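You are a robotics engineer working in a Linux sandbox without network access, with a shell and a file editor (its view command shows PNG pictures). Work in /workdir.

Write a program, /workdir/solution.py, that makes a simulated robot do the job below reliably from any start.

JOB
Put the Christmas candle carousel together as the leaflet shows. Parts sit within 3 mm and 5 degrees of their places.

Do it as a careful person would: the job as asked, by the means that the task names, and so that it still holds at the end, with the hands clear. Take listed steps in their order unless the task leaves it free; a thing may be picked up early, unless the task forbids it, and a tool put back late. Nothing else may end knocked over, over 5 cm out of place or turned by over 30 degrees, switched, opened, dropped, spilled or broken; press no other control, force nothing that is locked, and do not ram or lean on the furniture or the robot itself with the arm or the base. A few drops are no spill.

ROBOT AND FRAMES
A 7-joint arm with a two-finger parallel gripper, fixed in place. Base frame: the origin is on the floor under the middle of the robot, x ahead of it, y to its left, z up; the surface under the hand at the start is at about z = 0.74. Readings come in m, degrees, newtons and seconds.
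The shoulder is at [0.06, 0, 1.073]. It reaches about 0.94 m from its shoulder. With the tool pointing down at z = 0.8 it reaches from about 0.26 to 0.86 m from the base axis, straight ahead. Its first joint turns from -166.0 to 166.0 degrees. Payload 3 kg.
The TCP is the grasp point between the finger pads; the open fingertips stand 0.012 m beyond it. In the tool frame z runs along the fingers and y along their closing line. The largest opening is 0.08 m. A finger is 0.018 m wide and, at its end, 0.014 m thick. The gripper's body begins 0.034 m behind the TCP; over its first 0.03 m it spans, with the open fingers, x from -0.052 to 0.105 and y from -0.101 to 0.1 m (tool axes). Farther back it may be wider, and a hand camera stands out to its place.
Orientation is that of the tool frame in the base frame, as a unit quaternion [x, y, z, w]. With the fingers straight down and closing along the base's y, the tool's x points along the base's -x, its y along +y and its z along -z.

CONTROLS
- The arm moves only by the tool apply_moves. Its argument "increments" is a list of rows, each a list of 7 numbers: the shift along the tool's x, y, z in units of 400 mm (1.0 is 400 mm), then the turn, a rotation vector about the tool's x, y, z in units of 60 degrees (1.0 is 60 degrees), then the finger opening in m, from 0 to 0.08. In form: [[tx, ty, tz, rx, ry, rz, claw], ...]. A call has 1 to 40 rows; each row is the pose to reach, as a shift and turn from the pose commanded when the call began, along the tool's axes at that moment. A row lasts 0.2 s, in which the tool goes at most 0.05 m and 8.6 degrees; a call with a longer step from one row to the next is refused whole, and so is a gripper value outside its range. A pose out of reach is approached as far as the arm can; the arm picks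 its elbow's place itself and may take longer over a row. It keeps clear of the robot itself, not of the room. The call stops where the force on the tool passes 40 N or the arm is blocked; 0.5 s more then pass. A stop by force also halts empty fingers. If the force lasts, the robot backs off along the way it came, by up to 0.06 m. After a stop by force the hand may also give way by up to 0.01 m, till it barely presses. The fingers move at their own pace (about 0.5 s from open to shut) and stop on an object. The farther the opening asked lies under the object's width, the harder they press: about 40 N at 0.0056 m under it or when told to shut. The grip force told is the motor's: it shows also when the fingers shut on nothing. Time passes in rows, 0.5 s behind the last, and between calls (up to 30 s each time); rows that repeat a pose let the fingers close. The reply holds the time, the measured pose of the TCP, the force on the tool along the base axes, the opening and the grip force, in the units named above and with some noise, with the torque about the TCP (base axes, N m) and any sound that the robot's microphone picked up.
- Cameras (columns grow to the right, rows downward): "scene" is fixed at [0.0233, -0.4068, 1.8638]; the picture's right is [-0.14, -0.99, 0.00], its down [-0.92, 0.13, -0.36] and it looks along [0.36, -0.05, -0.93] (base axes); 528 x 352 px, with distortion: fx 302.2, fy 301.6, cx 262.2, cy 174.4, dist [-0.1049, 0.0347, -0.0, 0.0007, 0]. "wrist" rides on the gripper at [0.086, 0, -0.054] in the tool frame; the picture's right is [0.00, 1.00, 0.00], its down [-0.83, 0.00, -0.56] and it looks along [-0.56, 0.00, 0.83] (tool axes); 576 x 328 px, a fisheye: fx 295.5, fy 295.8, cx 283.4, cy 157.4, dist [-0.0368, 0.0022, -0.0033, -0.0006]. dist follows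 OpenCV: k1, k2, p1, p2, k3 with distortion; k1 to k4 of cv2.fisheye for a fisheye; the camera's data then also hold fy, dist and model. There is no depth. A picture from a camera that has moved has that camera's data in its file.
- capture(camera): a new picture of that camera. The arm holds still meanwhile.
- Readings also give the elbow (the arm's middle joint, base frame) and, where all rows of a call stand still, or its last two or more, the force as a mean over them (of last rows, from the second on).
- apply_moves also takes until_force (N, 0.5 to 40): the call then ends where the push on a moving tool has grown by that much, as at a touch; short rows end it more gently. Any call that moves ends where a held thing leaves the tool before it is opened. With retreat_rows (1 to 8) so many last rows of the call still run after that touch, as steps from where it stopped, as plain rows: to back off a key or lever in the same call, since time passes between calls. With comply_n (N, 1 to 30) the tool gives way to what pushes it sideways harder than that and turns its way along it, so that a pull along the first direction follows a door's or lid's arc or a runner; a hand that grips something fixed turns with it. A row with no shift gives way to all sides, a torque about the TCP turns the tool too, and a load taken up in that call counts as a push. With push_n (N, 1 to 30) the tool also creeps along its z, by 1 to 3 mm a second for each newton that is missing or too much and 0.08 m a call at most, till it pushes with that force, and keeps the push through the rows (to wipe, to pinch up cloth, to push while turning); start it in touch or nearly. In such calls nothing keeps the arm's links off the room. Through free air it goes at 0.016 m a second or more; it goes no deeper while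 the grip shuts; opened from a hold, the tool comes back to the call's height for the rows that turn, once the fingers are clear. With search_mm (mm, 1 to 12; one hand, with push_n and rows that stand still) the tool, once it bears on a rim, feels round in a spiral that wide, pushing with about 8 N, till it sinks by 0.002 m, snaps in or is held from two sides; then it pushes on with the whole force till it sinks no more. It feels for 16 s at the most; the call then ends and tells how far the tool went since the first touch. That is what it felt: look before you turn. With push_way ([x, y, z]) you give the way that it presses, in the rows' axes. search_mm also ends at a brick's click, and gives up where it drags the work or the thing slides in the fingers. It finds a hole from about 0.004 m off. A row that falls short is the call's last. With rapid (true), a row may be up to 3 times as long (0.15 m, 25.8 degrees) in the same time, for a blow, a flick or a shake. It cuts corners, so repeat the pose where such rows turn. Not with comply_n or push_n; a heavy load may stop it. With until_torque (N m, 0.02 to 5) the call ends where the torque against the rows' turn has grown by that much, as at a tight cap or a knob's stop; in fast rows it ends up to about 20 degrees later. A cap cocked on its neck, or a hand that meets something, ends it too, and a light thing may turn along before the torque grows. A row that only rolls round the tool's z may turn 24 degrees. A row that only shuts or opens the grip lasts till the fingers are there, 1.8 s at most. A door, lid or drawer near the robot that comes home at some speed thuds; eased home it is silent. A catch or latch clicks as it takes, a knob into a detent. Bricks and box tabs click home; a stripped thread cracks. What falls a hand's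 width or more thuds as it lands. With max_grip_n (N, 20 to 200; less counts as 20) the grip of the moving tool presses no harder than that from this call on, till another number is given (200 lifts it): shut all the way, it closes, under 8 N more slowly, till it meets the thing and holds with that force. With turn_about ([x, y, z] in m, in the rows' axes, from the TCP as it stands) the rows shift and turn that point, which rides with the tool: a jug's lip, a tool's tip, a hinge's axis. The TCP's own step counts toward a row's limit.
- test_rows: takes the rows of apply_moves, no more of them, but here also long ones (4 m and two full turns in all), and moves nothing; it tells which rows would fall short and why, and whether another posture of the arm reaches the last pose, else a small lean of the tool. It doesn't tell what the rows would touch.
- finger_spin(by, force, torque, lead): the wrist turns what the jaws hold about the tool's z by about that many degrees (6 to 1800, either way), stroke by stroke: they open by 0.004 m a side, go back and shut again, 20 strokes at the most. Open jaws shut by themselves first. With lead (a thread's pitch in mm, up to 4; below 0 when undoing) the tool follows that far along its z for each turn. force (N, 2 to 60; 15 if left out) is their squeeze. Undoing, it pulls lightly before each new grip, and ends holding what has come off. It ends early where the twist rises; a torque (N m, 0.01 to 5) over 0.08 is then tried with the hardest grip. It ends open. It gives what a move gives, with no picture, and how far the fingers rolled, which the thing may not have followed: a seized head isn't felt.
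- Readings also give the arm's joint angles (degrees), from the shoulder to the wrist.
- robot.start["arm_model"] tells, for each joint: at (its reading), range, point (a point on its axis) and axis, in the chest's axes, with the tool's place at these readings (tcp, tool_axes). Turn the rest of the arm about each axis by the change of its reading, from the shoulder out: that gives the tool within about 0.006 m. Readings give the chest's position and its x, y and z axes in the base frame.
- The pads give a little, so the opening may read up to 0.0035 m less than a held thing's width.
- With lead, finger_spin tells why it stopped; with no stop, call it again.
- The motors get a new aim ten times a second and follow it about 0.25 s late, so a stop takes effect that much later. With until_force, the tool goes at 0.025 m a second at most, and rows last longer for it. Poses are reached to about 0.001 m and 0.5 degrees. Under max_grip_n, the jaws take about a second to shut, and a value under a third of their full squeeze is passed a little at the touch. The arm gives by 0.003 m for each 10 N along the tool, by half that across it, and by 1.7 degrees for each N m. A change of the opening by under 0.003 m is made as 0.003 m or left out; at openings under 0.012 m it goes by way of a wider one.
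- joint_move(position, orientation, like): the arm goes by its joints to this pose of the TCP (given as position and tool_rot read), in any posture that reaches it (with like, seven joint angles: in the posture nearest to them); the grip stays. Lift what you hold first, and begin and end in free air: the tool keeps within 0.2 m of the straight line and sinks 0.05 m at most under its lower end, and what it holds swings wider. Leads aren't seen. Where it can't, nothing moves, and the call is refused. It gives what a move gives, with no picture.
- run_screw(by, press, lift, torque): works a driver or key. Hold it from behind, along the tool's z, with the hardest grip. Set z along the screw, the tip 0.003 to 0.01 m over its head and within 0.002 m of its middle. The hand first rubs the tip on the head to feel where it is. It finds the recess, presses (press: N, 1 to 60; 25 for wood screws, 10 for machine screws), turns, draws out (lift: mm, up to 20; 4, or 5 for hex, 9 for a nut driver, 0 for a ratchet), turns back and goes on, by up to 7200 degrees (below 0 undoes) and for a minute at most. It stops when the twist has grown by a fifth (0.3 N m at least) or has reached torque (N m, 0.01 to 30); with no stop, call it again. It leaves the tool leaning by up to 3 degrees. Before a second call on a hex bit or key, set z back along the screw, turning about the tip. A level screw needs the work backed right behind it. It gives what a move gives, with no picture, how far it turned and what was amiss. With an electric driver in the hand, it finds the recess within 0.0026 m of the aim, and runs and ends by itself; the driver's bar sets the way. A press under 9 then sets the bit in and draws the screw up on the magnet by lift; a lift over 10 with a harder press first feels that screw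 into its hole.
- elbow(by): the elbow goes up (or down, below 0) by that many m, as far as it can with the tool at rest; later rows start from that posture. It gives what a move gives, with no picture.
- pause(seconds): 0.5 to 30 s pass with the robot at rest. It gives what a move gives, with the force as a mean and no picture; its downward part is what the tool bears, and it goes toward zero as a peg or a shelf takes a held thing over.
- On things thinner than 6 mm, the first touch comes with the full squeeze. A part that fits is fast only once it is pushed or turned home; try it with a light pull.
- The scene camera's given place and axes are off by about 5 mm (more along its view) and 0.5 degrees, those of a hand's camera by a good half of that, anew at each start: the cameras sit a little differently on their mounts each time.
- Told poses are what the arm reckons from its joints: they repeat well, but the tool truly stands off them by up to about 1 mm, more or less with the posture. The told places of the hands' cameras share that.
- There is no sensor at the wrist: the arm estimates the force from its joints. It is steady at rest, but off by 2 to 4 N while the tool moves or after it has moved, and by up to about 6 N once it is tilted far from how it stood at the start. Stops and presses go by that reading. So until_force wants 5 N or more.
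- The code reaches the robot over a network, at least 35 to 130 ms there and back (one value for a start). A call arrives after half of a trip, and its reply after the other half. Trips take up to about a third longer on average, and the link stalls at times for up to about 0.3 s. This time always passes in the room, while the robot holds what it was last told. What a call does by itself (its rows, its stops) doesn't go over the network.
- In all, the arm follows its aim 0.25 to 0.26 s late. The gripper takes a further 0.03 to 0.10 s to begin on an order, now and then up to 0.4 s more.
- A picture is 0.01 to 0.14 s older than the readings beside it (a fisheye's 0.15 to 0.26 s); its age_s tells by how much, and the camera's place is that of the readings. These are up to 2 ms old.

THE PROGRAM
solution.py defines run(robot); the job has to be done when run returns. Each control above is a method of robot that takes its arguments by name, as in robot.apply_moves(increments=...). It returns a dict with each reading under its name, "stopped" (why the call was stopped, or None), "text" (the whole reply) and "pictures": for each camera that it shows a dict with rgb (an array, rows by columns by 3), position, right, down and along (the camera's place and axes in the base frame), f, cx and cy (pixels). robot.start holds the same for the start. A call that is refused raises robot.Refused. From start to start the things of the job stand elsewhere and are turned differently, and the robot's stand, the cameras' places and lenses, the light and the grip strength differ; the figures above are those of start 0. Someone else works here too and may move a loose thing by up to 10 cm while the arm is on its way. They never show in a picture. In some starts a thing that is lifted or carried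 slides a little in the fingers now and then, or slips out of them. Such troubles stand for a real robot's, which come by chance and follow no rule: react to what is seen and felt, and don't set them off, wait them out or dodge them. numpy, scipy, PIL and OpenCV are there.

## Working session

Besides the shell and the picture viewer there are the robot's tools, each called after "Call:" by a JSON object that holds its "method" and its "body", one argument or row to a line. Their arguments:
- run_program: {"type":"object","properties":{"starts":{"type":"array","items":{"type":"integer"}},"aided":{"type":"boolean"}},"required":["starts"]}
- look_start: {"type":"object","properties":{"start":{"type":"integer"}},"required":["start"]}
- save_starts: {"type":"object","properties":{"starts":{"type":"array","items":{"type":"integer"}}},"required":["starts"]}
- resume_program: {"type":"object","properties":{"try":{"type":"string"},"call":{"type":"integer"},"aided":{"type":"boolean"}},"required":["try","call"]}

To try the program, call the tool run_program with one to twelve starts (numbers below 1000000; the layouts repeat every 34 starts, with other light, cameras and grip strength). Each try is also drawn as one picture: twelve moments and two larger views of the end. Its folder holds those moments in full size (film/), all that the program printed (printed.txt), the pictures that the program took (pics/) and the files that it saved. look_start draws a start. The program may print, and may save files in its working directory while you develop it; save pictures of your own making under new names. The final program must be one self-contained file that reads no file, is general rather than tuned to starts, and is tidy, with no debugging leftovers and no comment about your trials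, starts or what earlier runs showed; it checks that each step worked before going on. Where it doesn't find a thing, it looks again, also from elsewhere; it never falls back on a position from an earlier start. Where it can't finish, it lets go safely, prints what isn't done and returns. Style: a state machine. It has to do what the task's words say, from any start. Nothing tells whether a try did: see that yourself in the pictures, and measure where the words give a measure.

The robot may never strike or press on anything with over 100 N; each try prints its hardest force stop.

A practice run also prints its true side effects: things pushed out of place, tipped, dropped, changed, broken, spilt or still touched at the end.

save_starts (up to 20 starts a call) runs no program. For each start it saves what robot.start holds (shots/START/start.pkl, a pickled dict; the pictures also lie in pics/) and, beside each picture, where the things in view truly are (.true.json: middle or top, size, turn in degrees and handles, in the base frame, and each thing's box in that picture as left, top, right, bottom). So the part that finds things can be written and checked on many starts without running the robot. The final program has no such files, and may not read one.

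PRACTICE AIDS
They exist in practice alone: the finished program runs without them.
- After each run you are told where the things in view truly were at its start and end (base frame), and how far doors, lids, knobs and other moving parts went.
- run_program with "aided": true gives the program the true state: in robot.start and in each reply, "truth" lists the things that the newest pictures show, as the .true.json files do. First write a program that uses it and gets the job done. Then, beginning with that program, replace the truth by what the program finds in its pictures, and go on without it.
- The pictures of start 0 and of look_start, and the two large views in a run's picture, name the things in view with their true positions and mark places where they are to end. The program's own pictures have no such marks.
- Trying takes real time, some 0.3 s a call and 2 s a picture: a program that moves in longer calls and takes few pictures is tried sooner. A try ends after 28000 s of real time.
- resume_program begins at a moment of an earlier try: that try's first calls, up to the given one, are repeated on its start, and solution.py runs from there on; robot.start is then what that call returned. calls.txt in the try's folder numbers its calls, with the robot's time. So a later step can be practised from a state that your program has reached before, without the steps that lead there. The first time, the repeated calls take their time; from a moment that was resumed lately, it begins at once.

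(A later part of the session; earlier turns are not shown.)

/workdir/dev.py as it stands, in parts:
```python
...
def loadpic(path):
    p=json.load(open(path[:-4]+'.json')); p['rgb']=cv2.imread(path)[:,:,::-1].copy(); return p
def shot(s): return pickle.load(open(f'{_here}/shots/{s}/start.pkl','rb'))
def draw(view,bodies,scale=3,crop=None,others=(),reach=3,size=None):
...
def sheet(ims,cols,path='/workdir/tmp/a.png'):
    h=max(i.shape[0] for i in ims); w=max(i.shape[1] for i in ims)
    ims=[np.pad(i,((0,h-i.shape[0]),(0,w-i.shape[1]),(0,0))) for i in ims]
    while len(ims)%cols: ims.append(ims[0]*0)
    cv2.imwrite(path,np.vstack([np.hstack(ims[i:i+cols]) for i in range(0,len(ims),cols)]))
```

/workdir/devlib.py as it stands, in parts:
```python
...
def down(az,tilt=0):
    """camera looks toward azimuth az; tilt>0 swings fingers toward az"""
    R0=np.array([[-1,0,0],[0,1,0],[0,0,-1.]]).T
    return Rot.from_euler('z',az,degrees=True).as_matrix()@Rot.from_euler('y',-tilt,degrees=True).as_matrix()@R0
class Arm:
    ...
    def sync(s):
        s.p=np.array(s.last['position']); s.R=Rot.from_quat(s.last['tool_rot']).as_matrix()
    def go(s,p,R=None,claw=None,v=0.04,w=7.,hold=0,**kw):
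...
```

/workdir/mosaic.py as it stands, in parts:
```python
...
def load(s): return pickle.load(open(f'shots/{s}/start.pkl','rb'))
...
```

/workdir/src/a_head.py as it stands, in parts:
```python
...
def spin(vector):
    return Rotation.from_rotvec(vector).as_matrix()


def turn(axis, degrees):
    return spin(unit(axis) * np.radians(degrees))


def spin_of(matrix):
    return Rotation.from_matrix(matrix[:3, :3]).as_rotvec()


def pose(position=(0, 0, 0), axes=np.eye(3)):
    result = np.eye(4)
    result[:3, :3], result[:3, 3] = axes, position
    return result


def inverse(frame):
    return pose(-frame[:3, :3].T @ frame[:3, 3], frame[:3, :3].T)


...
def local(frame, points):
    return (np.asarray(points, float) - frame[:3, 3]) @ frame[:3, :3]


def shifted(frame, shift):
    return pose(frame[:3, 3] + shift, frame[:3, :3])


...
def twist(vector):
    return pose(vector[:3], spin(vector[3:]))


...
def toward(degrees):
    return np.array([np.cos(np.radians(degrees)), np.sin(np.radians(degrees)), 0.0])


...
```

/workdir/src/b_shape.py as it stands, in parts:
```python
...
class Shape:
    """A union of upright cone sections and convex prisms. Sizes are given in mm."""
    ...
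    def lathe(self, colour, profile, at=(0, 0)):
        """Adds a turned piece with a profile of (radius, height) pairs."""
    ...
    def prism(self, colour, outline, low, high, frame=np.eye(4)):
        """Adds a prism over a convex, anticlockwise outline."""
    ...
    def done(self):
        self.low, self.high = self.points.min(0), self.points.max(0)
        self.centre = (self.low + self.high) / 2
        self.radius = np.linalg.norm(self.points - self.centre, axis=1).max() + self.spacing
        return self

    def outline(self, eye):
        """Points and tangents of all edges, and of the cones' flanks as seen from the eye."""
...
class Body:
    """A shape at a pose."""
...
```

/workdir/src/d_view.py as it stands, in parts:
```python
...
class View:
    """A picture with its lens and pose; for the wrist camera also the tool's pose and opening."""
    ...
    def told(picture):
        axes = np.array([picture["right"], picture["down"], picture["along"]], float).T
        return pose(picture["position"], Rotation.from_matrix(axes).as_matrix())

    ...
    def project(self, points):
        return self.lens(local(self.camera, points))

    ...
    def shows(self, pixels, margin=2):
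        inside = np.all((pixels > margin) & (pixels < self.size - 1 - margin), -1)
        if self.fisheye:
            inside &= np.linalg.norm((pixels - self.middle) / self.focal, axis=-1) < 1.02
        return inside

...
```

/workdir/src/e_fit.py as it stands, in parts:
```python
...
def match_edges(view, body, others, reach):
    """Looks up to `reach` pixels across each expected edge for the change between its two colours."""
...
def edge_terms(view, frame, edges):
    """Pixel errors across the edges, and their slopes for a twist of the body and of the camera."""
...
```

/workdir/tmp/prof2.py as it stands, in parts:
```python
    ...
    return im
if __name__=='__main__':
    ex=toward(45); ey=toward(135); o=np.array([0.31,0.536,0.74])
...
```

View /workdir/tmp/a.png

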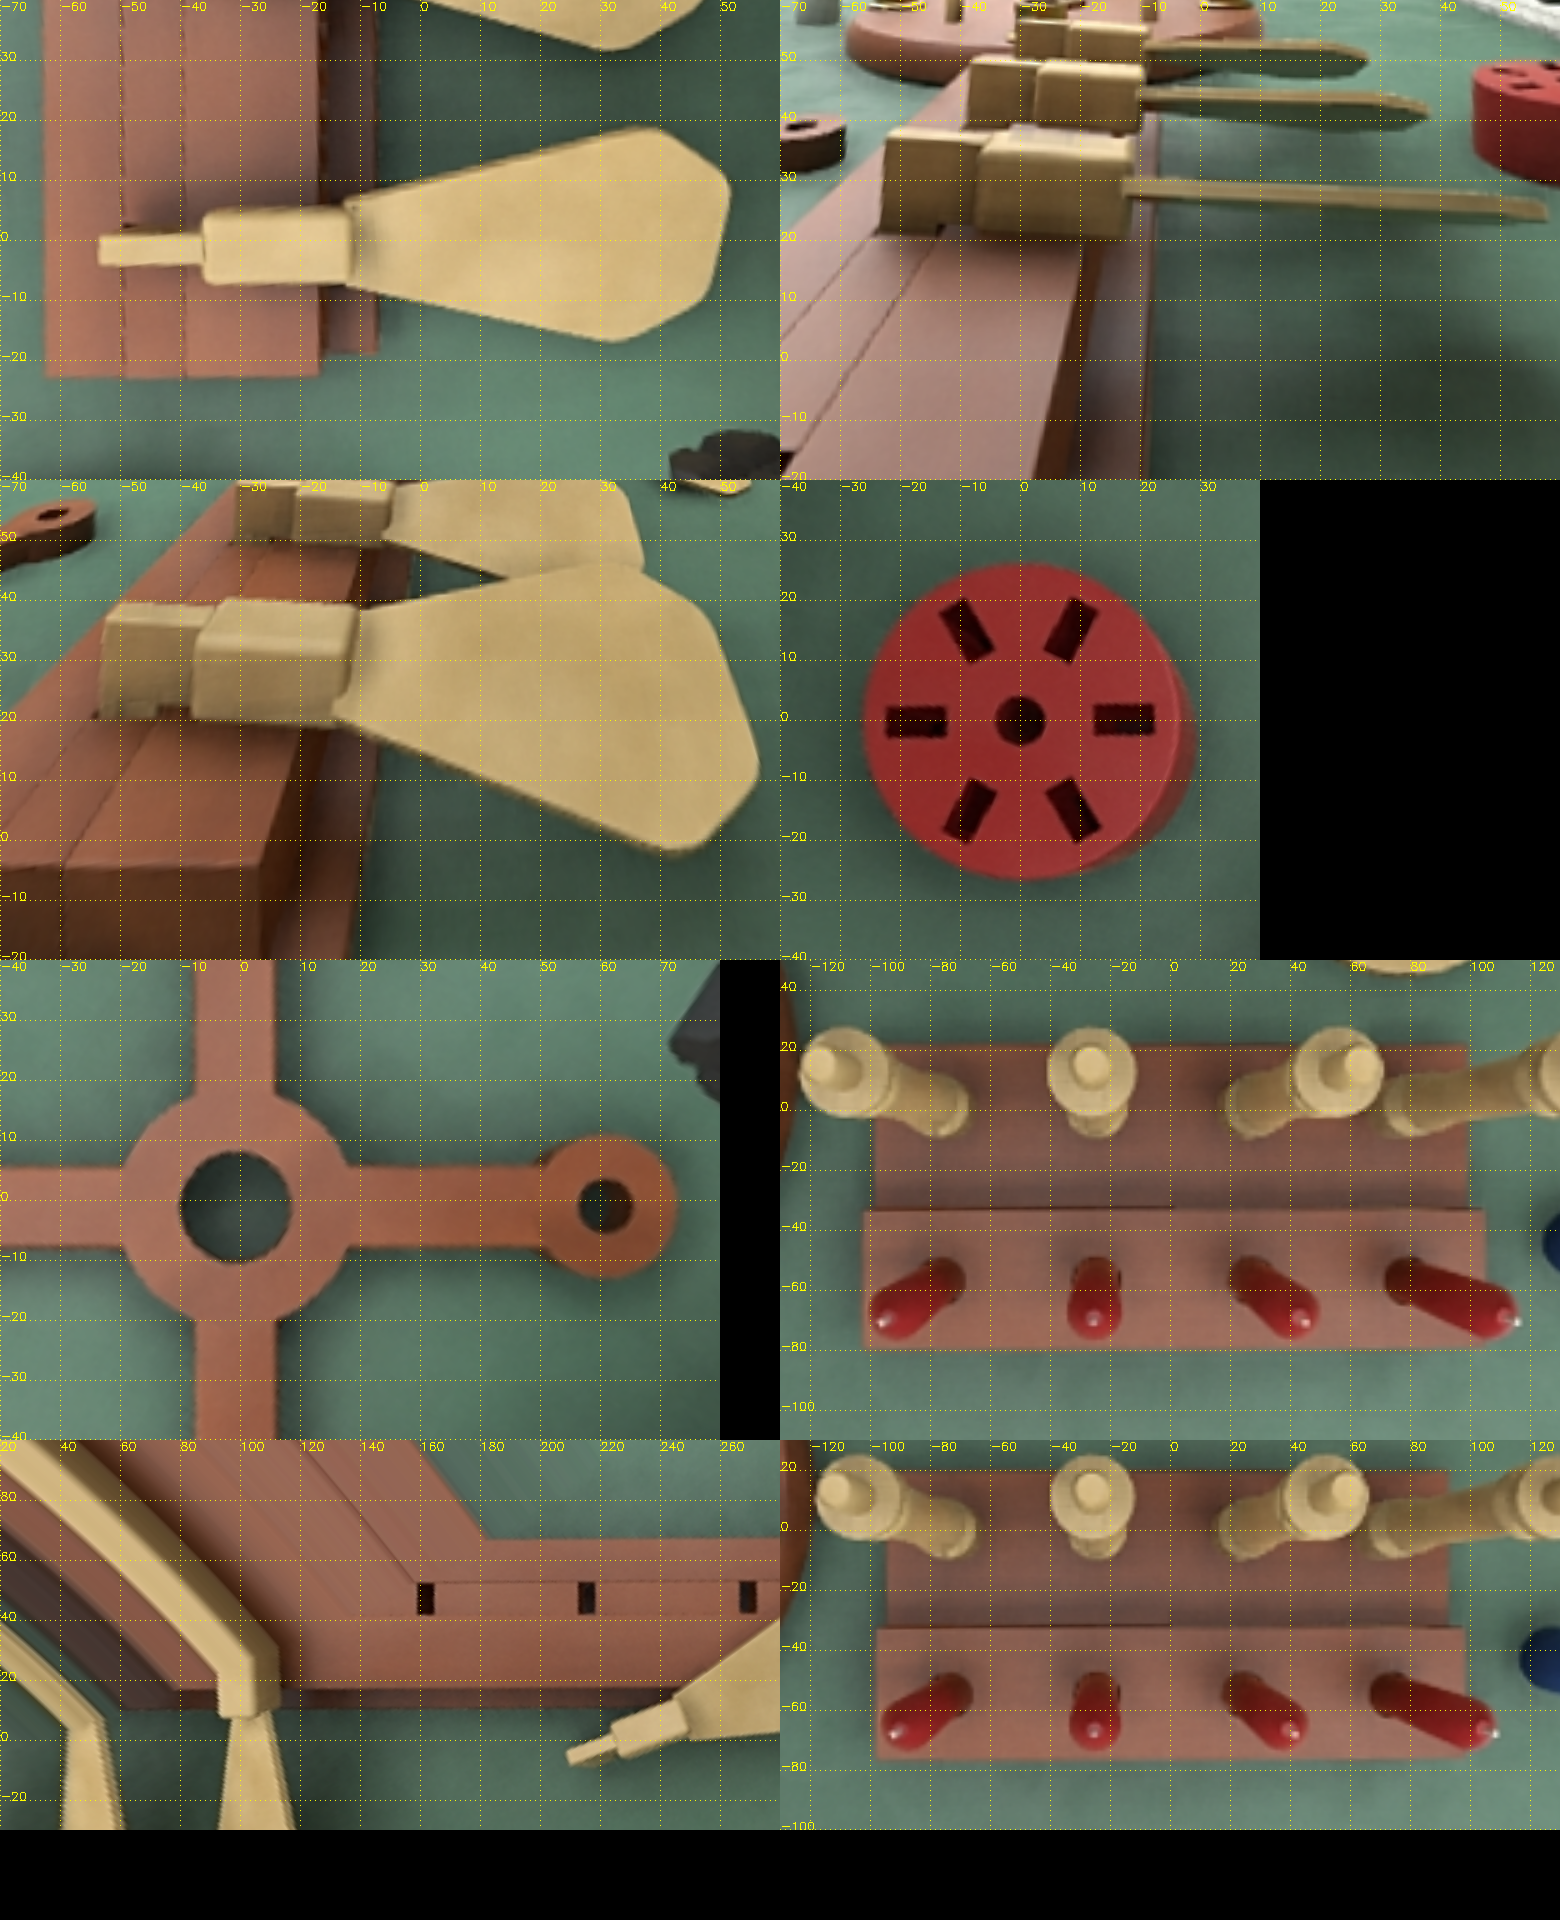

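```bash
cd /workdir; cat > tmp/shapefit.py <<'E'
import sys; sys.path.insert(0,'.')
from dev import *
PAR={}; CUR=[None]
if os.path.exists('tmp/par.pkl') and 'fresh' not in sys.argv: SAVED=pickle.load(open('tmp/par.pkl','rb'))
else: SAVED={}
INIT={}
def P(n,v):
    k=(CUR[0],n); INIT[k]=v
    return PAR.setdefault(k,SAVED.get('par',{}).get(k,v) if SAVED.get('init',{}).get(k)==v else v)
def base():
    h=P('h',18);R=P('R',102)
    s=Shape().lathe(BROWN,[(P('R0',101),0),(R,2),(R,P('h1',12)),(P('R2',97),h)])
    w=P('wr',13); s.lathe(BRASS,[(w,h),(w,P('wh',21))]); r=P('pr',3); t=P('pt',75); s.lathe(STEEL,[(r,h),(r,t-1),(r-.7,t)])
    for a in range(4):
        r=P('gr',3.5);t=P('gt',34); s.lathe(WOOD,[(r,h),(r,t-1),(r-.7,t)],P('gR',62)*toward(90*a))
        c=P('cR',83)*toward(45+90*a); f=P('cf',13);o=P('co',9.5);fh=P('cfh',20);t=P('ct',32); s.lathe(BRASS,[(f,h),(f,fh),(o,fh),(o,t)],c)
    return s
def turntable():
    R=P('R',45);h=P('h',6);r=P('r',8);H=P('H',134);p=P('p',3.7);t=P('t',149)
    s=Shape().lathe(WOOD,[(R,0),(R,h),(r,h),(r,H),(p,H),(p,t-1),(p-.8,t)])
    for a in range(3): r=P('gr',2.5);t=P('gt',16); s.lathe(BROWN,[(r,h),(r,t-.7),(r-.5,t)],P('gR',30)*toward(120*a))
    return s
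def snowman():
    r=P('r',12);b=P('b',8.7);c=P('c',5.7);h=P('h',42);h2=P('h2',44)
    return Shape().lathe(WHITE,[(P('r0',11),0),(r,2),(r,P('z1',17)),(P('r2',9),23),(6,26),(P('r3',7),30),(P('r4',8.5),35),(7,h)]).lathe(BLACK,[(b,h),(b,h2),(c,h2),(c,P('t',53))])
def singer():
    r=P('r',12);b=P('b',7.7)
    return Shape().lathe(BLUE,[(P('r0',11),0),(r,2),(r,P('z1',11)),(P('r2',6.8),34),(4,37)]).lathe(OTHER,[(4,37),(6.5,41),(7,44),(6.5,46.5)]).lathe(BLUE,[(b,P('h',46.5)),(b,P('h2',49)),(0.6,P('t',59))])
def post():
    r=P('r',10);c=P('c',9);H=P('H',104);p=P('p',3.7);t=P('t',119)
    return Shape().lathe(WOOD,[(r,0),(r,19),(P('r1',7),23),(P('r2',8.7),31),(P('r3',7.2),42),(P('r4',6.8),86),(P('r5',8.7),94),(P('r6',7),100),(c,P('z7',101)),(c,H),(p,H),(p,t-1),(p-.8,t)])
def candle():
    r=P('r',6.8); return Shape().lathe(RED,[(r,0),(r,P('h',66)),(P('r2',1.5),P('t',73))])
def cross():
    h=P('h',10);R=P('R',19.5);i=P('i',9.3);w=P('w',7);d=P('d',62);e=P('e',12);j=P('j',4.5)
    s=Shape().lathe(BROWN,[(R,0),(R,h)]).lathe(HOLE,[(i,h),(i,h+.05)])
    s.box(BROWN,(-d,d),(-w,w),(0,h)).box(BROWN,(-w,w),(-d,d),(0,h))
    for a in range(4): s.lathe(BROWN,[(e,0),(e,h)],d*toward(90*a)).lathe(HOLE,[(j,h),(j,h+.05)],d*toward(90*a))
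    return s
def hub():
    h=P('h',23);R=P('R',27);i=P('i',4.2);w=P('w',2.5)
    s=Shape().lathe(RED,[(R-1,0),(R,1),(R,h-1),(R-1,h)]).lathe(HOLE,[(i,h),(i,h+.05)])
    for a in range(6): s.box(HOLE,(P('a',12.5),P('b',22.5)),(-w,w),(h,h+.05),pose(axes=turn(Z,60*a)))
    return s
def vane():
    w=P('w',2.2);a=P('a',4.5);h=P('h',14);b0=P('b0',12);b1=P('b1',36);bw=P('bw',6);z0=P('z0',0);z1=P('z1',14);c=0.8
    s=Shape().box(WOOD,(-a,a),(-w,w),(P('tab',-14),h)).box(WOOD,(a,b0),(-w,w),(0,h))
    s.prism(WOOD,[(-bw+c,z0),(bw-c,z0),(bw,z0+c),(bw,z1-c),(bw-c,z1),(-bw+c,z1),(-bw,z1-c),(-bw,z0+c)],b0,b1,pose(axes=np.array([Y,Z,X]).T))
    half=[(b1,P('y0',8)),(P('x1',82),P('y1',20)),(P('x2',87),P('y2',20)),(P('x3',98),P('y3',11)),(P('x4',100),P('y4',7))]
    half2=[(b1,P('v0',8)),(P('u1',82),P('v1',20)),(P('u2',87),P('v2',20)),(P('u3',98),P('v3',11)),(P('u4',100),P('v4',7))]
    t=P('t',1.3)
    s.prism(WOOD,[(x,-y) for x,y in half]+half2[::-1],-t,t,pose((0,0,P('zb',7)*MM),turn(X,P('roll',28))))
    return s
def vrack():
    h=P('h',22);L=P('L',153);a=P('a',-19);p=P('p',53);sx=P('sx',5.3);sy=P('sy',2.8)
    s=Shape(2).box(BROWN,(a,P('b',29)),(-L,L),(0,h)).box(BROWN,(P('a0',-19),P('b0',36)),(-P('L0',156),P('L0',156)),(0,P('h0',6)))
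    for k in range(6): s.box(HOLE,(-sx,sx),((k-2.5)*p-sy,(k-2.5)*p+sy),(h,h+.05))
    return s
def prack():
    L=P('L',99);a=P('a',-77)
    return Shape(2).box(BROWN,(-L,L),(a,P('b',22)),(0,6)).box(BROWN,(-L,L),(a,P('c',-33)),(0,P('h',18)))
def build(n): CUR[0]=n; return globals()[n]().done()
shapes={n:build(n) for n in 'base turntable snowman singer post candle cross hub vane vrack prack'.split()}
def up(n,x,y,yaw=0,z=.74): return Body(n,shapes[n],pose((x,y,z),turn(Z,yaw)))
def vn(c,yaw,roll,pitch):
    R=turn(Z,yaw)@turn(Y,pitch)@turn(X,roll); return Body('vane',shapes['vane'],pose(np.array(c)-R@[.048,0,.0025],R))
bodies=[up('base',.3808,.3807,-2),up('turntable',.674,.265,132),up('snowman',.3145,.2385),up('singer',.489,.047),up('singer',.645,.119),up('cross',.1625,.4515,103),up('hub',.3838,.6205,-97)]
bodies+=[up('post',*p,z=.746) for p in [(.496,.28),(.537,.252),(.577,.223),(.618,.194)]]+[up('candle',*p,z=.746) for p in [(.463,.235),(.504,.206),(.545,.177),(.586,.148)]]
bodies+=[up('prack',.557,.237,-35)]
c=np.array([.31,.536,.762]); q=c-.0475*toward(45)+.1335*toward(135)
bodies+=[up('vrack',q[0],q[1],45)]+[vn(c+k*.0535*toward(135)+.003*Z,45,0,4) for k in range(3)]
bodies+=[vn([.006,.537,.747],-142,-39,3),vn([.263,.747,.747],-66,-39,3),vn([.118,.713,.758],156,-20,-3)]
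D=twist(np.array([0.0013,-0.0017,0.0012,-0.0096,0.0048,-0.0081]))
files=[f for r in (5,6) for f in sorted(glob.glob(f'runs/00{r}_start2/pics/*wrist.png')) if not (r==5 and 44<int(f[-13:-10])<63) and not (r==6 and (int(f[-13:-10])>76 or f[-13:-10]=='000'))]
views=[View(loadpic(f)) for f in files]; told=[v.camera.copy() for v in views]; OFF=np.zeros((len(views),3))
if SAVED:
    D=SAVED['D']; OFF=SAVED['OFF']
    for b,p in zip(bodies,SAVED['poses']):
        if b.name not in sys.argv: b.pose=p
MOUNT=pose((.086,0,-.054),np.array([[0,1,0],[-.827,0,-.562],[-.562,0,.827]]).T)
fing=Shape(5).box(OTHER,(-12,12),(37,60),(-12,13)).box(OTHER,(-12,12),(-60,-37),(-12,13)).box(OTHER,(-14,14),(40,72),(-40,-8)).box(OTHER,(-14,14),(-72,-40),(-40,-8)).box(OTHER,(-22,22),(-105,105),(-80,-33)).done()
def setcams():
    for v,t,o in zip(views,told,OFF): v.camera=shifted(t@D,o)
def step(reach,shape_free=True,sig=0.0005):
    global D
    setcams(); keys=list(PAR); nb=len(bodies); n=6+6*nb+len(keys)+3*len(views)
    H=np.zeros((n,n)); g=np.zeros(n); pert={}
    for k in keys:
        PAR[k]+=1e-4; pert[k]=build(k[0]); PAR[k]-=1e-4
    stats={}
    for vi,v in enumerate(views):
        hand=Body('hand',fing,v.camera@inverse(MOUNT@D))
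        for bi,b in enumerate(bodies):
            if np.linalg.norm(b.centre-v.eye)>0.30 or not v.shows(v.project(b.centre),-40): continue
            e=match_edges(v,b,[x for x in bodies if x is not b]+[hand],reach)
            if len(e.index)<10: continue
            r,Jb,Jc=edge_terms(v,b.pose,e); w=e.found/(1+(r/(0.15*reach+0.1))**2)
            ks=[i for i,k in enumerate(keys) if k[0]==b.name]; eye=local(b.pose,v.eye)
            Js=np.array([np.sum((pert[keys[i]].outline(eye)[0][e.index]-e.points)*Jb[:,:3],1)/1e-4 for i in ks]).T
            J=np.hstack([Jc,Jb,Js,-Jb[:,:3]@b.pose[:3,:3].T]); idx=np.r_[0:6,6+6*bi+np.arange(6),6+6*nb+np.array(ks),6+6*nb+len(keys)+3*vi+np.arange(3)]
            H[np.ix_(idx,idx)]+=J.T@(J*w[:,None]); g[idx]+=J.T@(w*r)
            stats.setdefault(b.name,[]).append((np.sum(w*r*r),w.sum(),len(w)))
    pr=np.r_[[.01]*3,[.02]*3]
    for b in bodies: pr=np.r_[pr,[.003,.003,.003,.1,.05,.05] if b.name=='vane' else [.003,.003,1e-7,1e-7,1e-7,.05]]
    pr=np.r_[pr,[1.0 if shape_free else 1e-4]*len(keys),[sig]*OFF.size]
    if shape_free: g[6+6*nb:6+6*nb+len(keys)]+=np.array([PAR[k]-INIT[k] for k in keys])*0.3
    g[-OFF.size:]+=OFF.ravel()/sig**2
    x=-np.linalg.solve(H+np.diag(pr**-2.),g); D=D@twist(x[:6])
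    for i,k in enumerate(keys): PAR[k]+=x[6+6*nb+i]
    OFF[:]+=x[-OFF.size:].reshape(-1,3)
    for nm in shapes: shapes[nm]=build(nm)
    for bi,b in enumerate(bodies): b.pose=b.pose@twist(x[6+6*bi:12+6*bi]); b.shape=shapes[b.name]
    print(reach,{k:(round(float(np.sqrt(np.sum(s,0)[0]/np.sum(s,0)[1])),2),round(float(np.sum(s,0)[1]/np.sum(s,0)[2]),2)) for k,s in stats.items()})
    setcams()
setcams()
if __name__=='__main__':
    t=time.time()
    for r,f in ([(8,False),(8,False),(6,True),(5,True)] if not SAVED or len(sys.argv)>1 else [])+[(4,True),(3,True),(3,True),(2,True),(2,True)]: step(r,f)
    print(time.time()-t,D[:3,3],spin_of(D),'off',OFF.std(0))
    for nm in shapes: print(nm,{k[1]:round(float(v),2) for k,v in PAR.items() if k[0]==nm})
    for b in bodies:
        if b.name in('vane','base','hub','vrack','turntable','cross'): print(b.name,b.position,b.centre,Rotation.from_matrix(b.pose[:3,:3]).as_euler('ZYX',degrees=True).round(1))
    pickle.dump(dict(par=PAR,init=INIT,D=D,OFF=OFF,poses=[b.pose for b in bodies]),open('tmp/par.pkl','wb'))
    def vv(r,n): return views[files.index(f'runs/00{r}_start2/pics/{n:03d}_wrist.png')]
    sheet([draw(vv(r,n),[bodies[i]],crop='auto',size=440,others=bodies) for r,n,i in [(5,7,0),(5,12,0),(5,74,1),(5,40,2),(6,5,3),(5,35,5),(5,25,6),(5,65,8),(6,13,20),(6,45,21),(6,65,17),(6,50,22)]],4)
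E
python3 tmp/shapefit.py fresh | tail -28
```

```text
4 {'base': (0.45, 0.61), 'snowman': (0.3, 0.79), 'post': (0.32, 0.7), 'candle': (0.25, 0.76), 'cross': (0.22, 0.8), 'hub': (0.21, 0.88), 'vane': (0.31, 0.74), 'vrack': (0.29, 0.68), 'turntable': (0.34, 0.64), 'singer': (0.26, 0.87), 'prack': (0.19, 0.86)}
3 {'base': (0.4, 0.57), 'snowman': (0.25, 0.78), 'post': (0.28, 0.67), 'candle': (0.23, 0.73), 'cross': (0.21, 0.77), 'hub': (0.2, 0.85), 'vane': (0.27, 0.71), 'vrack': (0.23, 0.68), 'turntable': (0.3, 0.6), 'singer': (0.24, 0.83), 'prack': (0.18, 0.84)}
3 {'base': (0.39, 0.57), 'snowman': (0.23, 0.79), 'post': (0.28, 0.68), 'candle': (0.23, 0.73), 'cross': (0.21, 0.77), 'hub': (0.2, 0.85), 'vane': (0.27, 0.72), 'vrack': (0.21, 0.71), 'turntable': (0.3, 0.61), 'singer': (0.23, 0.83), 'prack': (0.17, 0.84)}
2 {'base': (0.32, 0.51), 'snowman': (0.2, 0.74), 'post': (0.24, 0.62), 'candle': (0.2, 0.69), 'cross': (0.19, 0.72), 'hub': (0.18, 0.8), 'vane': (0.23, 0.66), 'vrack': (0.19, 0.65), 'turntable': (0.25, 0.56), 'singer': (0.21, 0.77), 'prack': (0.16, 0.79)}
2 {'base': (0.32, 0.52), 'snowman': (0.2, 0.74), 'post': (0.23, 0.62), 'candle': (0.2, 0.69), 'cross': (0.19, 0.72), 'hub': (0.18, 0.8), 'vane': (0.22, 0.67), 'vrack': (0.19, 0.66), 'turntable': (0.25, 0.56), 'singer': (0.21, 0.77), 'prack': (0.16, 0.8)}
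12.06767225265503 [ 0.0017 -0.0014 -0.0002] [-0.0058  0.0019 -0.0032] off [0.0003 0.0002 0.0002]
base {'h': 17.93, 'R': 101.29, 'R0': 98.24, 'h1': 13.24, 'R2': 97.66, 'wr': 11.86, 'wh': 21.94, 'pr': 2.97, 'pt': 74.12, 'gr': 3.85, 'gt': 33.55, 'gR': 62.01, 'cR': 83.02, 'cf': 13.69, 'co': 10.46, 'cfh': 20.28, 'ct': 32.62}
turntable {'R': 44.6, 'h': 5.91, 'r': 7.99, 'H': 133.57, 'p': 3.85, 't': 148.98, 'gr': 2.5, 'gt': 16.28, 'gR': 31.45}
snowman {'r': 12.06, 'b': 8.87, 'c': 5.68, 'h': 41.91, 'h2': 44.07, 'r0': 11.96, 'z1': 17.94, 'r2': 9.09, 'r3': 6.76, 'r4': 8.69, 't': 53.02}
singer {'r': 11.82, 'b': 7.62, 'r0': 11.67, 'z1': 12.19, 'r2': 6.91, 'h': 45.97, 'h2': 48.51, 't': 59.49}
post {'r': 9.79, 'c': 8.89, 'H': 105.19, 'p': 3.86, 't': 118.87, 'r1': 6.59, 'r2': 8.78, 'r3': 6.98, 'r4': 6.96, 'r5': 8.6, 'r6': 5.58, 'z7': 101.15}
candle {'r': 6.78, 'h': 65.39, 'r2': 2.58, 't': 72.01}
cross {'h': 9.83, 'R': 19.99, 'i': 9.34, 'w': 6.49, 'd': 61.95, 'e': 11.94, 'j': 4.44}
hub {'h': 22.9, 'R': 26.9, 'i': 4.08, 'w': 2.57, 'a': 12.4, 'b': 22.53}
vane {'w': 2.34, 'a': 4.78, 'h': 13.37, 'b0': 11.82, 'b1': 35.15, 'bw': 5.81, 'z0': 0.18, 'z1': 13.34, 'tab': -16.08, 'y0': 8.15, 'x1': 82.31, 'y1': 20.96, 'x2': 87.14, 'y2': 20.25, 'x3': 98.06, 'y3': 12.85, 'x4': 99.77, 'y4': 8.92, 'v0': 8.33, 'u1': 82.2, 'v1': 21.24, 'u2': 87.05, 'v2': 20.53, 'u3': 97.97, 'v3': 13.18, 'u4': 99.77, 'v4': 8.98, 't': 1.13, 'zb': 6.63, 'roll': 24.94}
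vrack {'h': 22.79, 'L': 159.7, 'a': -19.71, 'p': 53.96, 'sx': 5.38, 'sy': 2.87, 'b': 29.82, 'a0': -19.31, 'b0': 39.86, 'L0': 159.56, 'h0': 7.48}
prack {'L': 99.47, 'a': -77.08, 'b': 22.04, 'c': -32.97, 'h': 18.08}
base [0.3812 0.3804 0.74  ] [0.3812 0.3804 0.7771] [-2.1  0.  -0. ]
turntable [0.6741 0.2644 0.74  ] [0.6741 0.2644 0.8145] [141.1  -0.   -0. ]
cross [0.1629 0.451  0.74  ] [0.1629 0.451  0.7449] [102.9   0.    0. ]
hub [0.3835 0.6203 0.74  ] [0.3835 0.6203 0.7515] [-96.6   0.    0. ]
vrack [0.181  0.5969 0.74  ] [0.1882 0.604  0.7514] [45. -0. -0.]
vane [0.2769 0.5019 0.7651] [0.3104 0.5354 0.7624] [44.9  3.6 -0.3]
vane [0.2389 0.54   0.7651] [0.2723 0.5736 0.7624] [45.   3.7 -0.4]
vane [0.2006 0.5782 0.7651] [0.2341 0.6118 0.7624] [45.   3.6 -0.4]
vane [0.0432 0.5656 0.7543] [0.0062 0.5366 0.7471] [-142.1    8.8  -38.4]
vane [0.2448 0.7894 0.7541] [0.2642 0.7466 0.747 ] [-65.9   8.8 -38.1]
vane [0.1615 0.6931 0.7559] [0.1182 0.7124 0.7577] [155.7  -1.9 -20.1]
```

View /workdir/tmp/a.png

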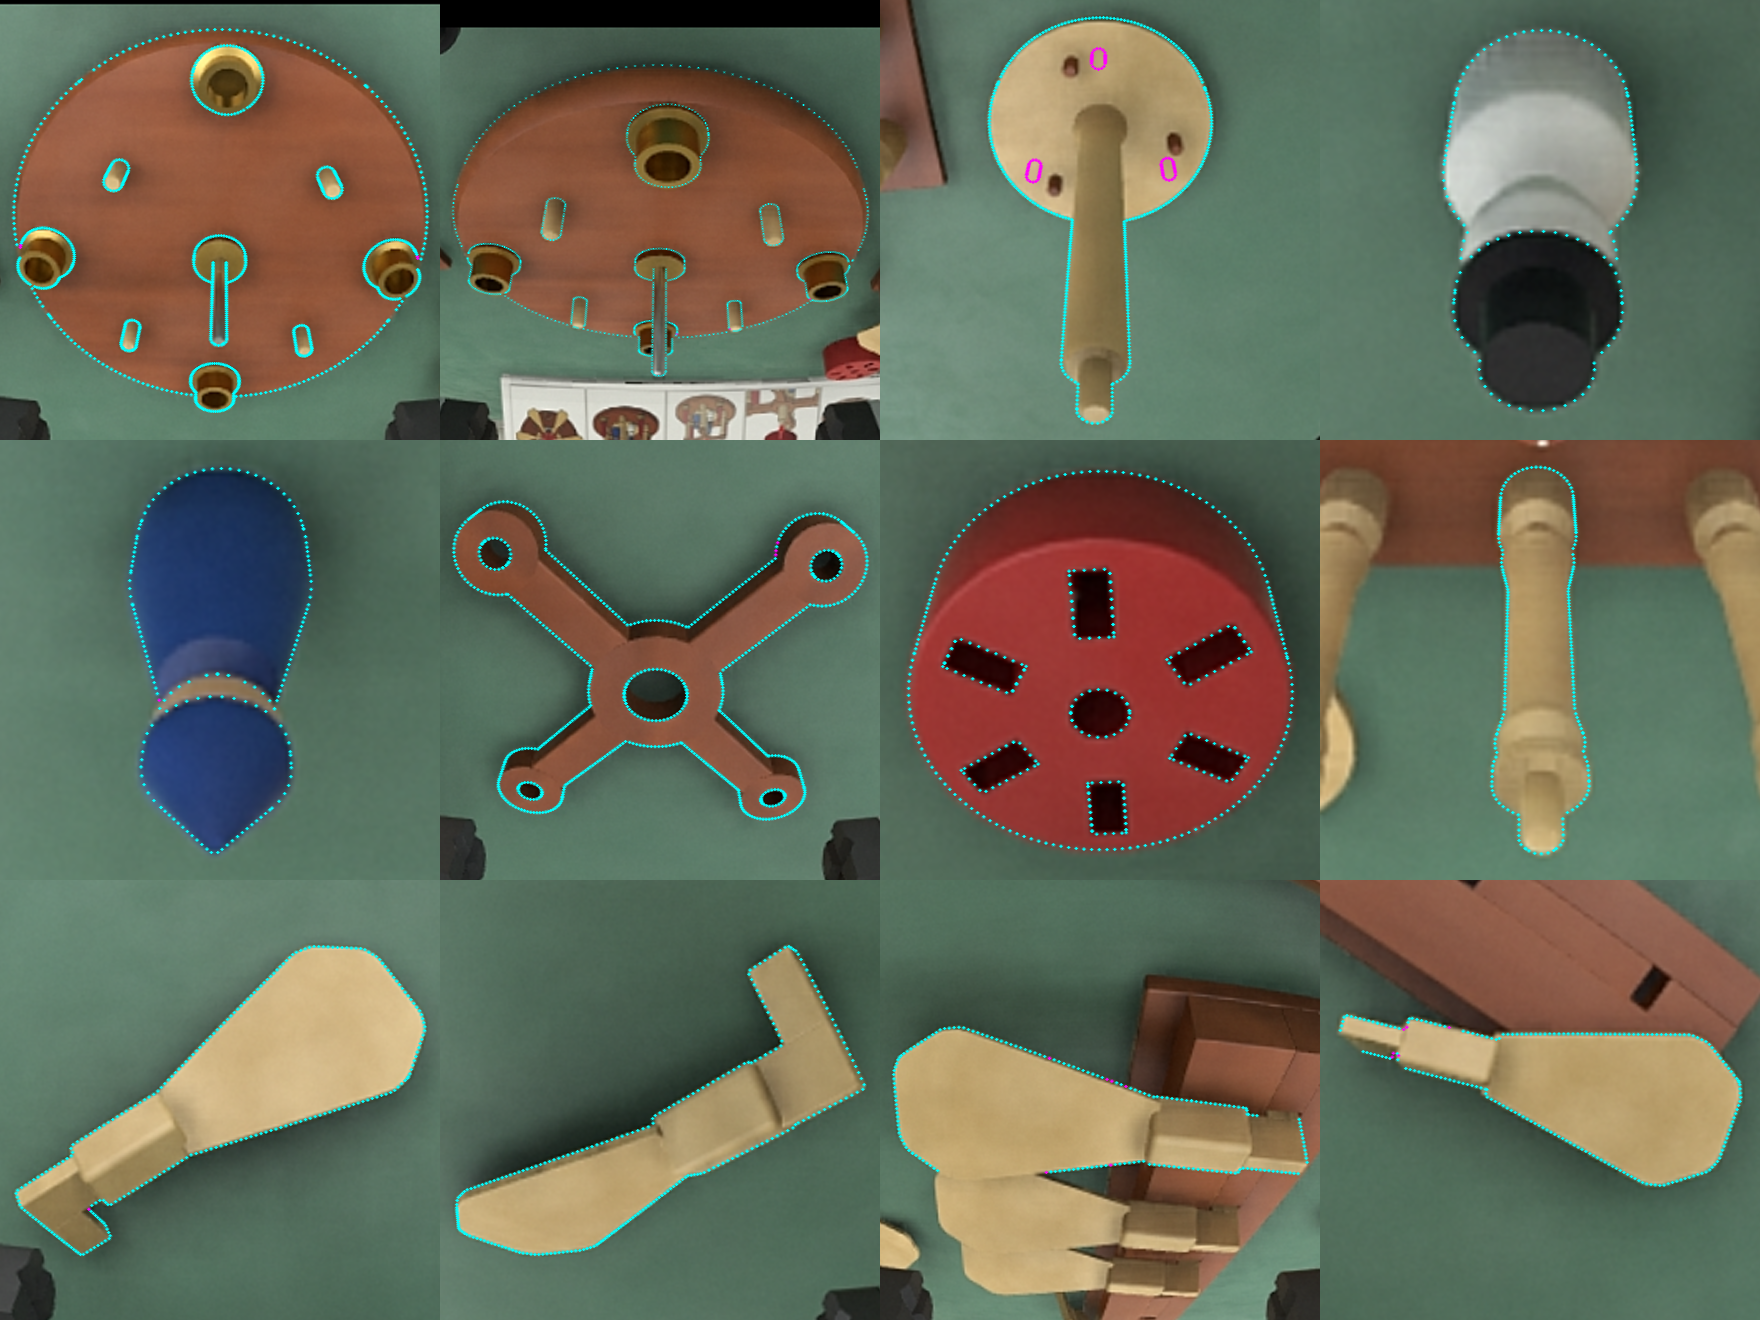

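```bash
cd /workdir; sed -i "s/up('turntable',.674,.265,132)/up('turntable',.674,.265,162)/; s/P('gR',30)/P('gR',30.1)/; s/\[(P('R0',101),0),(R,2),(R,P('h1',12)),(P('R2',97),h)\]/[(P('R0',100),0),(R,P('h0',2)),(R,P('h1',10)),(P('R1',100),14),(P('R2',97),h)]/" tmp/shapefit.py; python3 tmp/shapefit.py turntable >/dev/null;  python3 tmp/shapefit.py | tail -24 | head -18
cat > tmp/mount.py <<'E'
import sys; sys.path.insert(0,'.')
from dev import *
for s in range(6):
    d=shot(s); T=pose(d['position'],Rotation.from_quat(d['tool_rot']).as_matrix()); M=inverse(T)@View.told(d['pictures']['wrist'])
    am=d['arm_model']; T2=pose(np.array(am['tcp'])+d['chest position'],np.array(am['tool_axes']).T); M2=inverse(T2)@View.told(d['pictures']['wrist'])
    print(s,M[:3,3],M[:3,2],M2[:3,3],M2[:3,2],M2[:3,0], d['pictures']['wrist']['cx'],d['pictures']['wrist']['dist'])
for f in sorted(glob.glob('runs/007_start2/pics/*wrist.png')): print(f,View.told(loadpic(f))[:3,2:].T.ravel())
R=turn(Z,45)@np.diag([-1,1,-1.]); R=spin(np.radians([0.11,0.04,-0.08]))@R
print(inverse(pose(np.array([0.3997,0.359,1.0803])+[-.0001,-.0005,.0003],R))@View.told(loadpic(f)))
E
python3 tmp/mount.py
```

```text
2 {'base': (0.28, 0.58), 'snowman': (0.2, 0.75), 'post': (0.23, 0.62), 'candle': (0.2, 0.69), 'cross': (0.18, 0.72), 'hub': (0.18, 0.8), 'vane': (0.22, 0.67), 'vrack': (0.19, 0.66), 'turntable': (0.23, 0.71), 'singer': (0.21, 0.77), 'prack': (0.16, 0.79)}
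6.671114921569824 [ 0.0017 -0.0014 -0.0002] [-0.0058  0.0018 -0.0032] off [0.0002 0.0002 0.0002]
base {'h': 17.87, 'R': 101.74, 'R0': 95.39, 'h0': 3.9, 'h1': 12.2, 'R1': 100.67, 'R2': 97.77, 'wr': 11.85, 'wh': 21.94, 'pr': 2.97, 'pt': 74.14, 'gr': 3.86, 'gt': 33.56, 'gR': 62.02, 'cR': 83.02, 'cf': 13.77, 'co': 10.45, 'cfh': 20.15, 'ct': 32.73}
turntable {'R': 44.59, 'h': 5.96, 'r': 7.99, 'H': 133.66, 'p': 3.84, 't': 149.01, 'gr': 2.77, 'gt': 15.41, 'gR': 30.0}
snowman {'r': 12.07, 'b': 8.88, 'c': 5.71, 'h': 41.87, 'h2': 44.04, 'r0': 11.98, 'z1': 17.97, 'r2': 9.0, 'r3': 6.82, 'r4': 8.7, 't': 52.99}
singer {'r': 11.82, 'b': 7.62, 'r0': 11.68, 'z1': 12.19, 'r2': 6.91, 'h': 45.96, 'h2': 48.51, 't': 59.49}
post {'r': 9.79, 'c': 8.89, 'H': 105.21, 'p': 3.87, 't': 118.89, 'r1': 6.6, 'r2': 8.79, 'r3': 6.98, 'r4': 6.96, 'r5': 8.6, 'r6': 5.54, 'z7': 101.16}
candle {'r': 6.78, 'h': 65.38, 'r2': 2.58, 't': 72.02}
cross {'h': 9.86, 'R': 19.99, 'i': 9.34, 'w': 6.48, 'd': 61.96, 'e': 11.94, 'j': 4.44}
hub {'h': 22.92, 'R': 26.9, 'i': 4.08, 'w': 2.57, 'a': 12.41, 'b': 22.54}
vane {'w': 2.34, 'a': 4.78, 'h': 13.38, 'b0': 11.82, 'b1': 35.11, 'bw': 5.81, 'z0': 0.18, 'z1': 13.35, 'tab': -16.07, 'y0': 8.13, 'x1': 82.34, 'y1': 20.96, 'x2': 87.13, 'y2': 20.24, 'x3': 97.92, 'y3': 12.97, 'x4': 99.78, 'y4': 9.05, 'v0': 8.33, 'u1': 82.23, 'v1': 21.26, 'u2': 87.07, 'v2': 20.54, 'u3': 97.95, 'v3': 13.22, 'u4': 99.79, 'v4': 9.04, 't': 1.15, 'zb': 6.62, 'roll': 24.93}
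vrack {'h': 22.81, 'L': 159.72, 'a': -19.7, 'p': 54.0, 'sx': 5.39, 'sy': 2.86, 'b': 29.82, 'a0': -19.0, 'b0': 39.87, 'L0': 159.57, 'h0': 7.5}
prack {'L': 99.48, 'a': -77.08, 'b': 22.05, 'c': -32.98, 'h': 18.09}
base [0.3811 0.3805 0.74  ] [0.3811 0.3805 0.7771] [-2.1  0.  -0. ]
turntable [0.6741 0.2644 0.74  ] [0.6741 0.2644 0.8145] [161.5   0.   -0. ]
cross [0.163 0.451 0.74 ] [0.163 0.451 0.745] [102.9   0.    0. ]
hub [0.3835 0.6203 0.74  ] [0.3835 0.6203 0.7515] [-96.6   0.    0. ]
vrack [0.1811 0.5968 0.74  ] [0.1882 0.604  0.7514] [45. -0. -0.]
0 [ 0.0871  0.0003 -0.0547] [-0.5614  0.0021  0.8275] [ 0.0871  0.0004 -0.0546] [-0.5621  0.0015  0.8271] [ 0.0004  1.     -0.0016] 283.4 [-0.0368  0.0022 -0.0033 -0.0006]
1 [ 0.0854  0.     -0.0546] [-0.5617  0.0011  0.8273] [ 0.0852  0.0001 -0.0543] [-0.5624  0.0002  0.8269] [0.001  1.     0.0004] 283.4 [-0.0368  0.0022 -0.0033 -0.0006]
2 [ 0.0853 -0.0007 -0.0549] [-0.5627 -0.0002  0.8267] [ 0.0855 -0.0005 -0.0548] [-0.5626  0.0002  0.8267] [ 0.      1.     -0.0002] 283.4 [-0.0368  0.0022 -0.0033 -0.0006]
3 [ 0.0862 -0.0009 -0.0547] [-0.5615  0.0012  0.8275] [ 0.0859 -0.0007 -0.0548] [-0.5623  0.0011  0.8269] [ 0.0009  1.     -0.0007] 283.4 [-0.0368  0.0022 -0.0033 -0.0006]
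4 [ 0.0869  0.     -0.0543] [-0.5623  0.0017  0.827 ] [ 0.0871  0.0001 -0.0543] [-0.5628  0.0011  0.8266] [ 0.0007  1.     -0.0009] 283.4 [-0.0368  0.0022 -0.0033 -0.0006]
5 [ 0.0856  0.0004 -0.0546] [-0.5626  0.0019  0.8267] [ 0.0854  0.0003 -0.0544] [-0.5622  0.0014  0.827 ] [ 0.0007  1.     -0.0012] 283.4 [-0.0368  0.0022 -0.0033 -0.0006]
runs/007_start2/pics/000_wrist.png [ 0.5627 -0.0002 -0.8267  0.3144  0.3583  1.0852]
runs/007_start2/pics/003_wrist.png [ 0.399   0.3988 -0.8257  0.3394  0.2971  1.1351]
runs/007_start2/pics/005_wrist.png [ 0.399   0.3988 -0.8257  0.3394  0.2971  1.1351]
runs/007_start2/pics/008_wrist.png [ 0.399   0.3988 -0.8257  0.3394  0.2971  1.1351]
runs/007_start2/pics/010_wrist.png [ 0.399   0.3988 -0.8257  0.3394  0.2971  1.1351]
runs/007_start2/pics/012_wrist.png [ 0.399   0.3988 -0.8257  0.3394  0.2971  1.1351]
[[-0.0005 -0.8262 -0.5634  0.0859]
 [ 1.      0.     -0.0009 -0.0009]
 [ 0.0007 -0.5634  0.8262 -0.0546]
 [ 0.      0.      0.      1.    ]]
```

```bash
cd /workdir; cat > rec.py <<'E'

class _Rec:
    def __init__(s,robot):
        import pickle,time
        s._r=robot; s.start=robot.start; s.Refused=robot.Refused; s._f=open('log.pkl','wb'); s._p=pickle; s.n=0
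        pickle.dump(('start',{},robot.start),s._f); s._f.flush()
    def __getattr__(s,name):
        def call(**kw):
            s.n+=1
            try: r=getattr(s._r,name)(**kw)
            except s.Refused as e:
                s._p.dump((name,kw,str(e)),s._f); s._f.flush(); raise
            s._p.dump((name,kw,r),s._f); s._f.flush(); return r
        return call
E
cat >> dev.py <<'E'
def rundir(r): return sorted(glob.glob(f'{_here}/runs/{int(r):03d}_*'))[0]
def readlog(r):
    out=[]; f=open(rundir(r)+'/log.pkl','rb')
    while True:
        try: out.append(pickle.load(f))
        except Exception: return out
E
cat > ex.py <<'E'
def run(robot):
    robot=_Rec(robot); a=Arm(robot)
    E=lambda ax,d: Rot.from_euler(ax,d,degrees=True).as_matrix()
    snap=lambda: robot.capture(camera='wrist')
    def over(t,az,z=0.98):
        a.go([a.p[0],a.p[1],max(a.p[2],z)]); a.go([t[0],t[1],z],down(az))
    def fine(p):
        for i in range(3):
            e=np.array(p)-a.last['position']
            if np.linalg.norm(e)<0.00015: break
            a.go(a.p+e); print('   fine',(np.array(a.last['position'])-p).round(4))
    Rv=E('z',-142.1)@E('y',8.8)@E('x',-38.4); o=np.array([0.0425,0.5662,0.7543])
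    c=o+Rv@[0.0235,0,0.0067]
    over(c,38); a.go(a.p,claw=0.022)
    Rt=E('z',-142.1)@E('y',8.8)@E('x',-24)@np.diag([1,-1,-1.])
    g=c-Rt[:,2]*0.006
    a.go(g-Rt[:,2]*0.05,Rt,hold=1); snap()
    a.go(g-Rt[:,2]*0.015); a.go(g,until_force=8,v=0.004); fine(g); snap()
    a.go(a.p,claw=0.0,hold=5,max_grip_n=200); snap()
    a.go(a.p+[0,0,0.04],v=0.01); snap()
    a.go(a.p+[0,0,0.04],down(38)); snap()
    robot.pause(seconds=10); snap()
    a.go(g+[0,0,0.04],Rt); a.go(g+[0,0,0.003],v=0.01); a.go(a.p,claw=0.022,hold=2); a.go(g-Rt[:,2]*0.05); snap()
    T=np.array([0.6735,0.265,0.74]); over(T,10,1.0); a.go(T+[0,0,0.17],claw=0.04,hold=1); snap()
    a.go(T+[0,0,0.123]); fine(T+[0,0,0.123]); snap(); a.go(a.p,claw=0,hold=4); snap()
    a.go(a.p+[0,0,0.16]); snap()
    B=np.array([0.3802,0.381,0.762+0.123]); a.go(B+[0,0,0.14]); a.go(B+[0,0,0.058]); fine(B+[0,0,0.058]); snap()
    for dz in [0.004,0.004,0.004,0.02,0.02,0.004,0.002,0.002]:
        r=a.go(a.p-[0,0,dz],v=0.004,until_force=8)
        if r['stopped']: break
    r=a.go(a.p,hold=10,push_n=25,search_mm=3); print(r['text']); a.sync()
    snap(); a.go(a.p,hold=2)
    a.go(a.p+[0,0,0.003],hold=2); a.go(a.p+[0,0,0.003],hold=2)
    a.go(a.p,claw=0.04,hold=2); snap(); a.go(a.p+[0,0,0.05]); snap()
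E
cat devlib.py rec.py ex.py > solution.py
```

```text
(no output)
```

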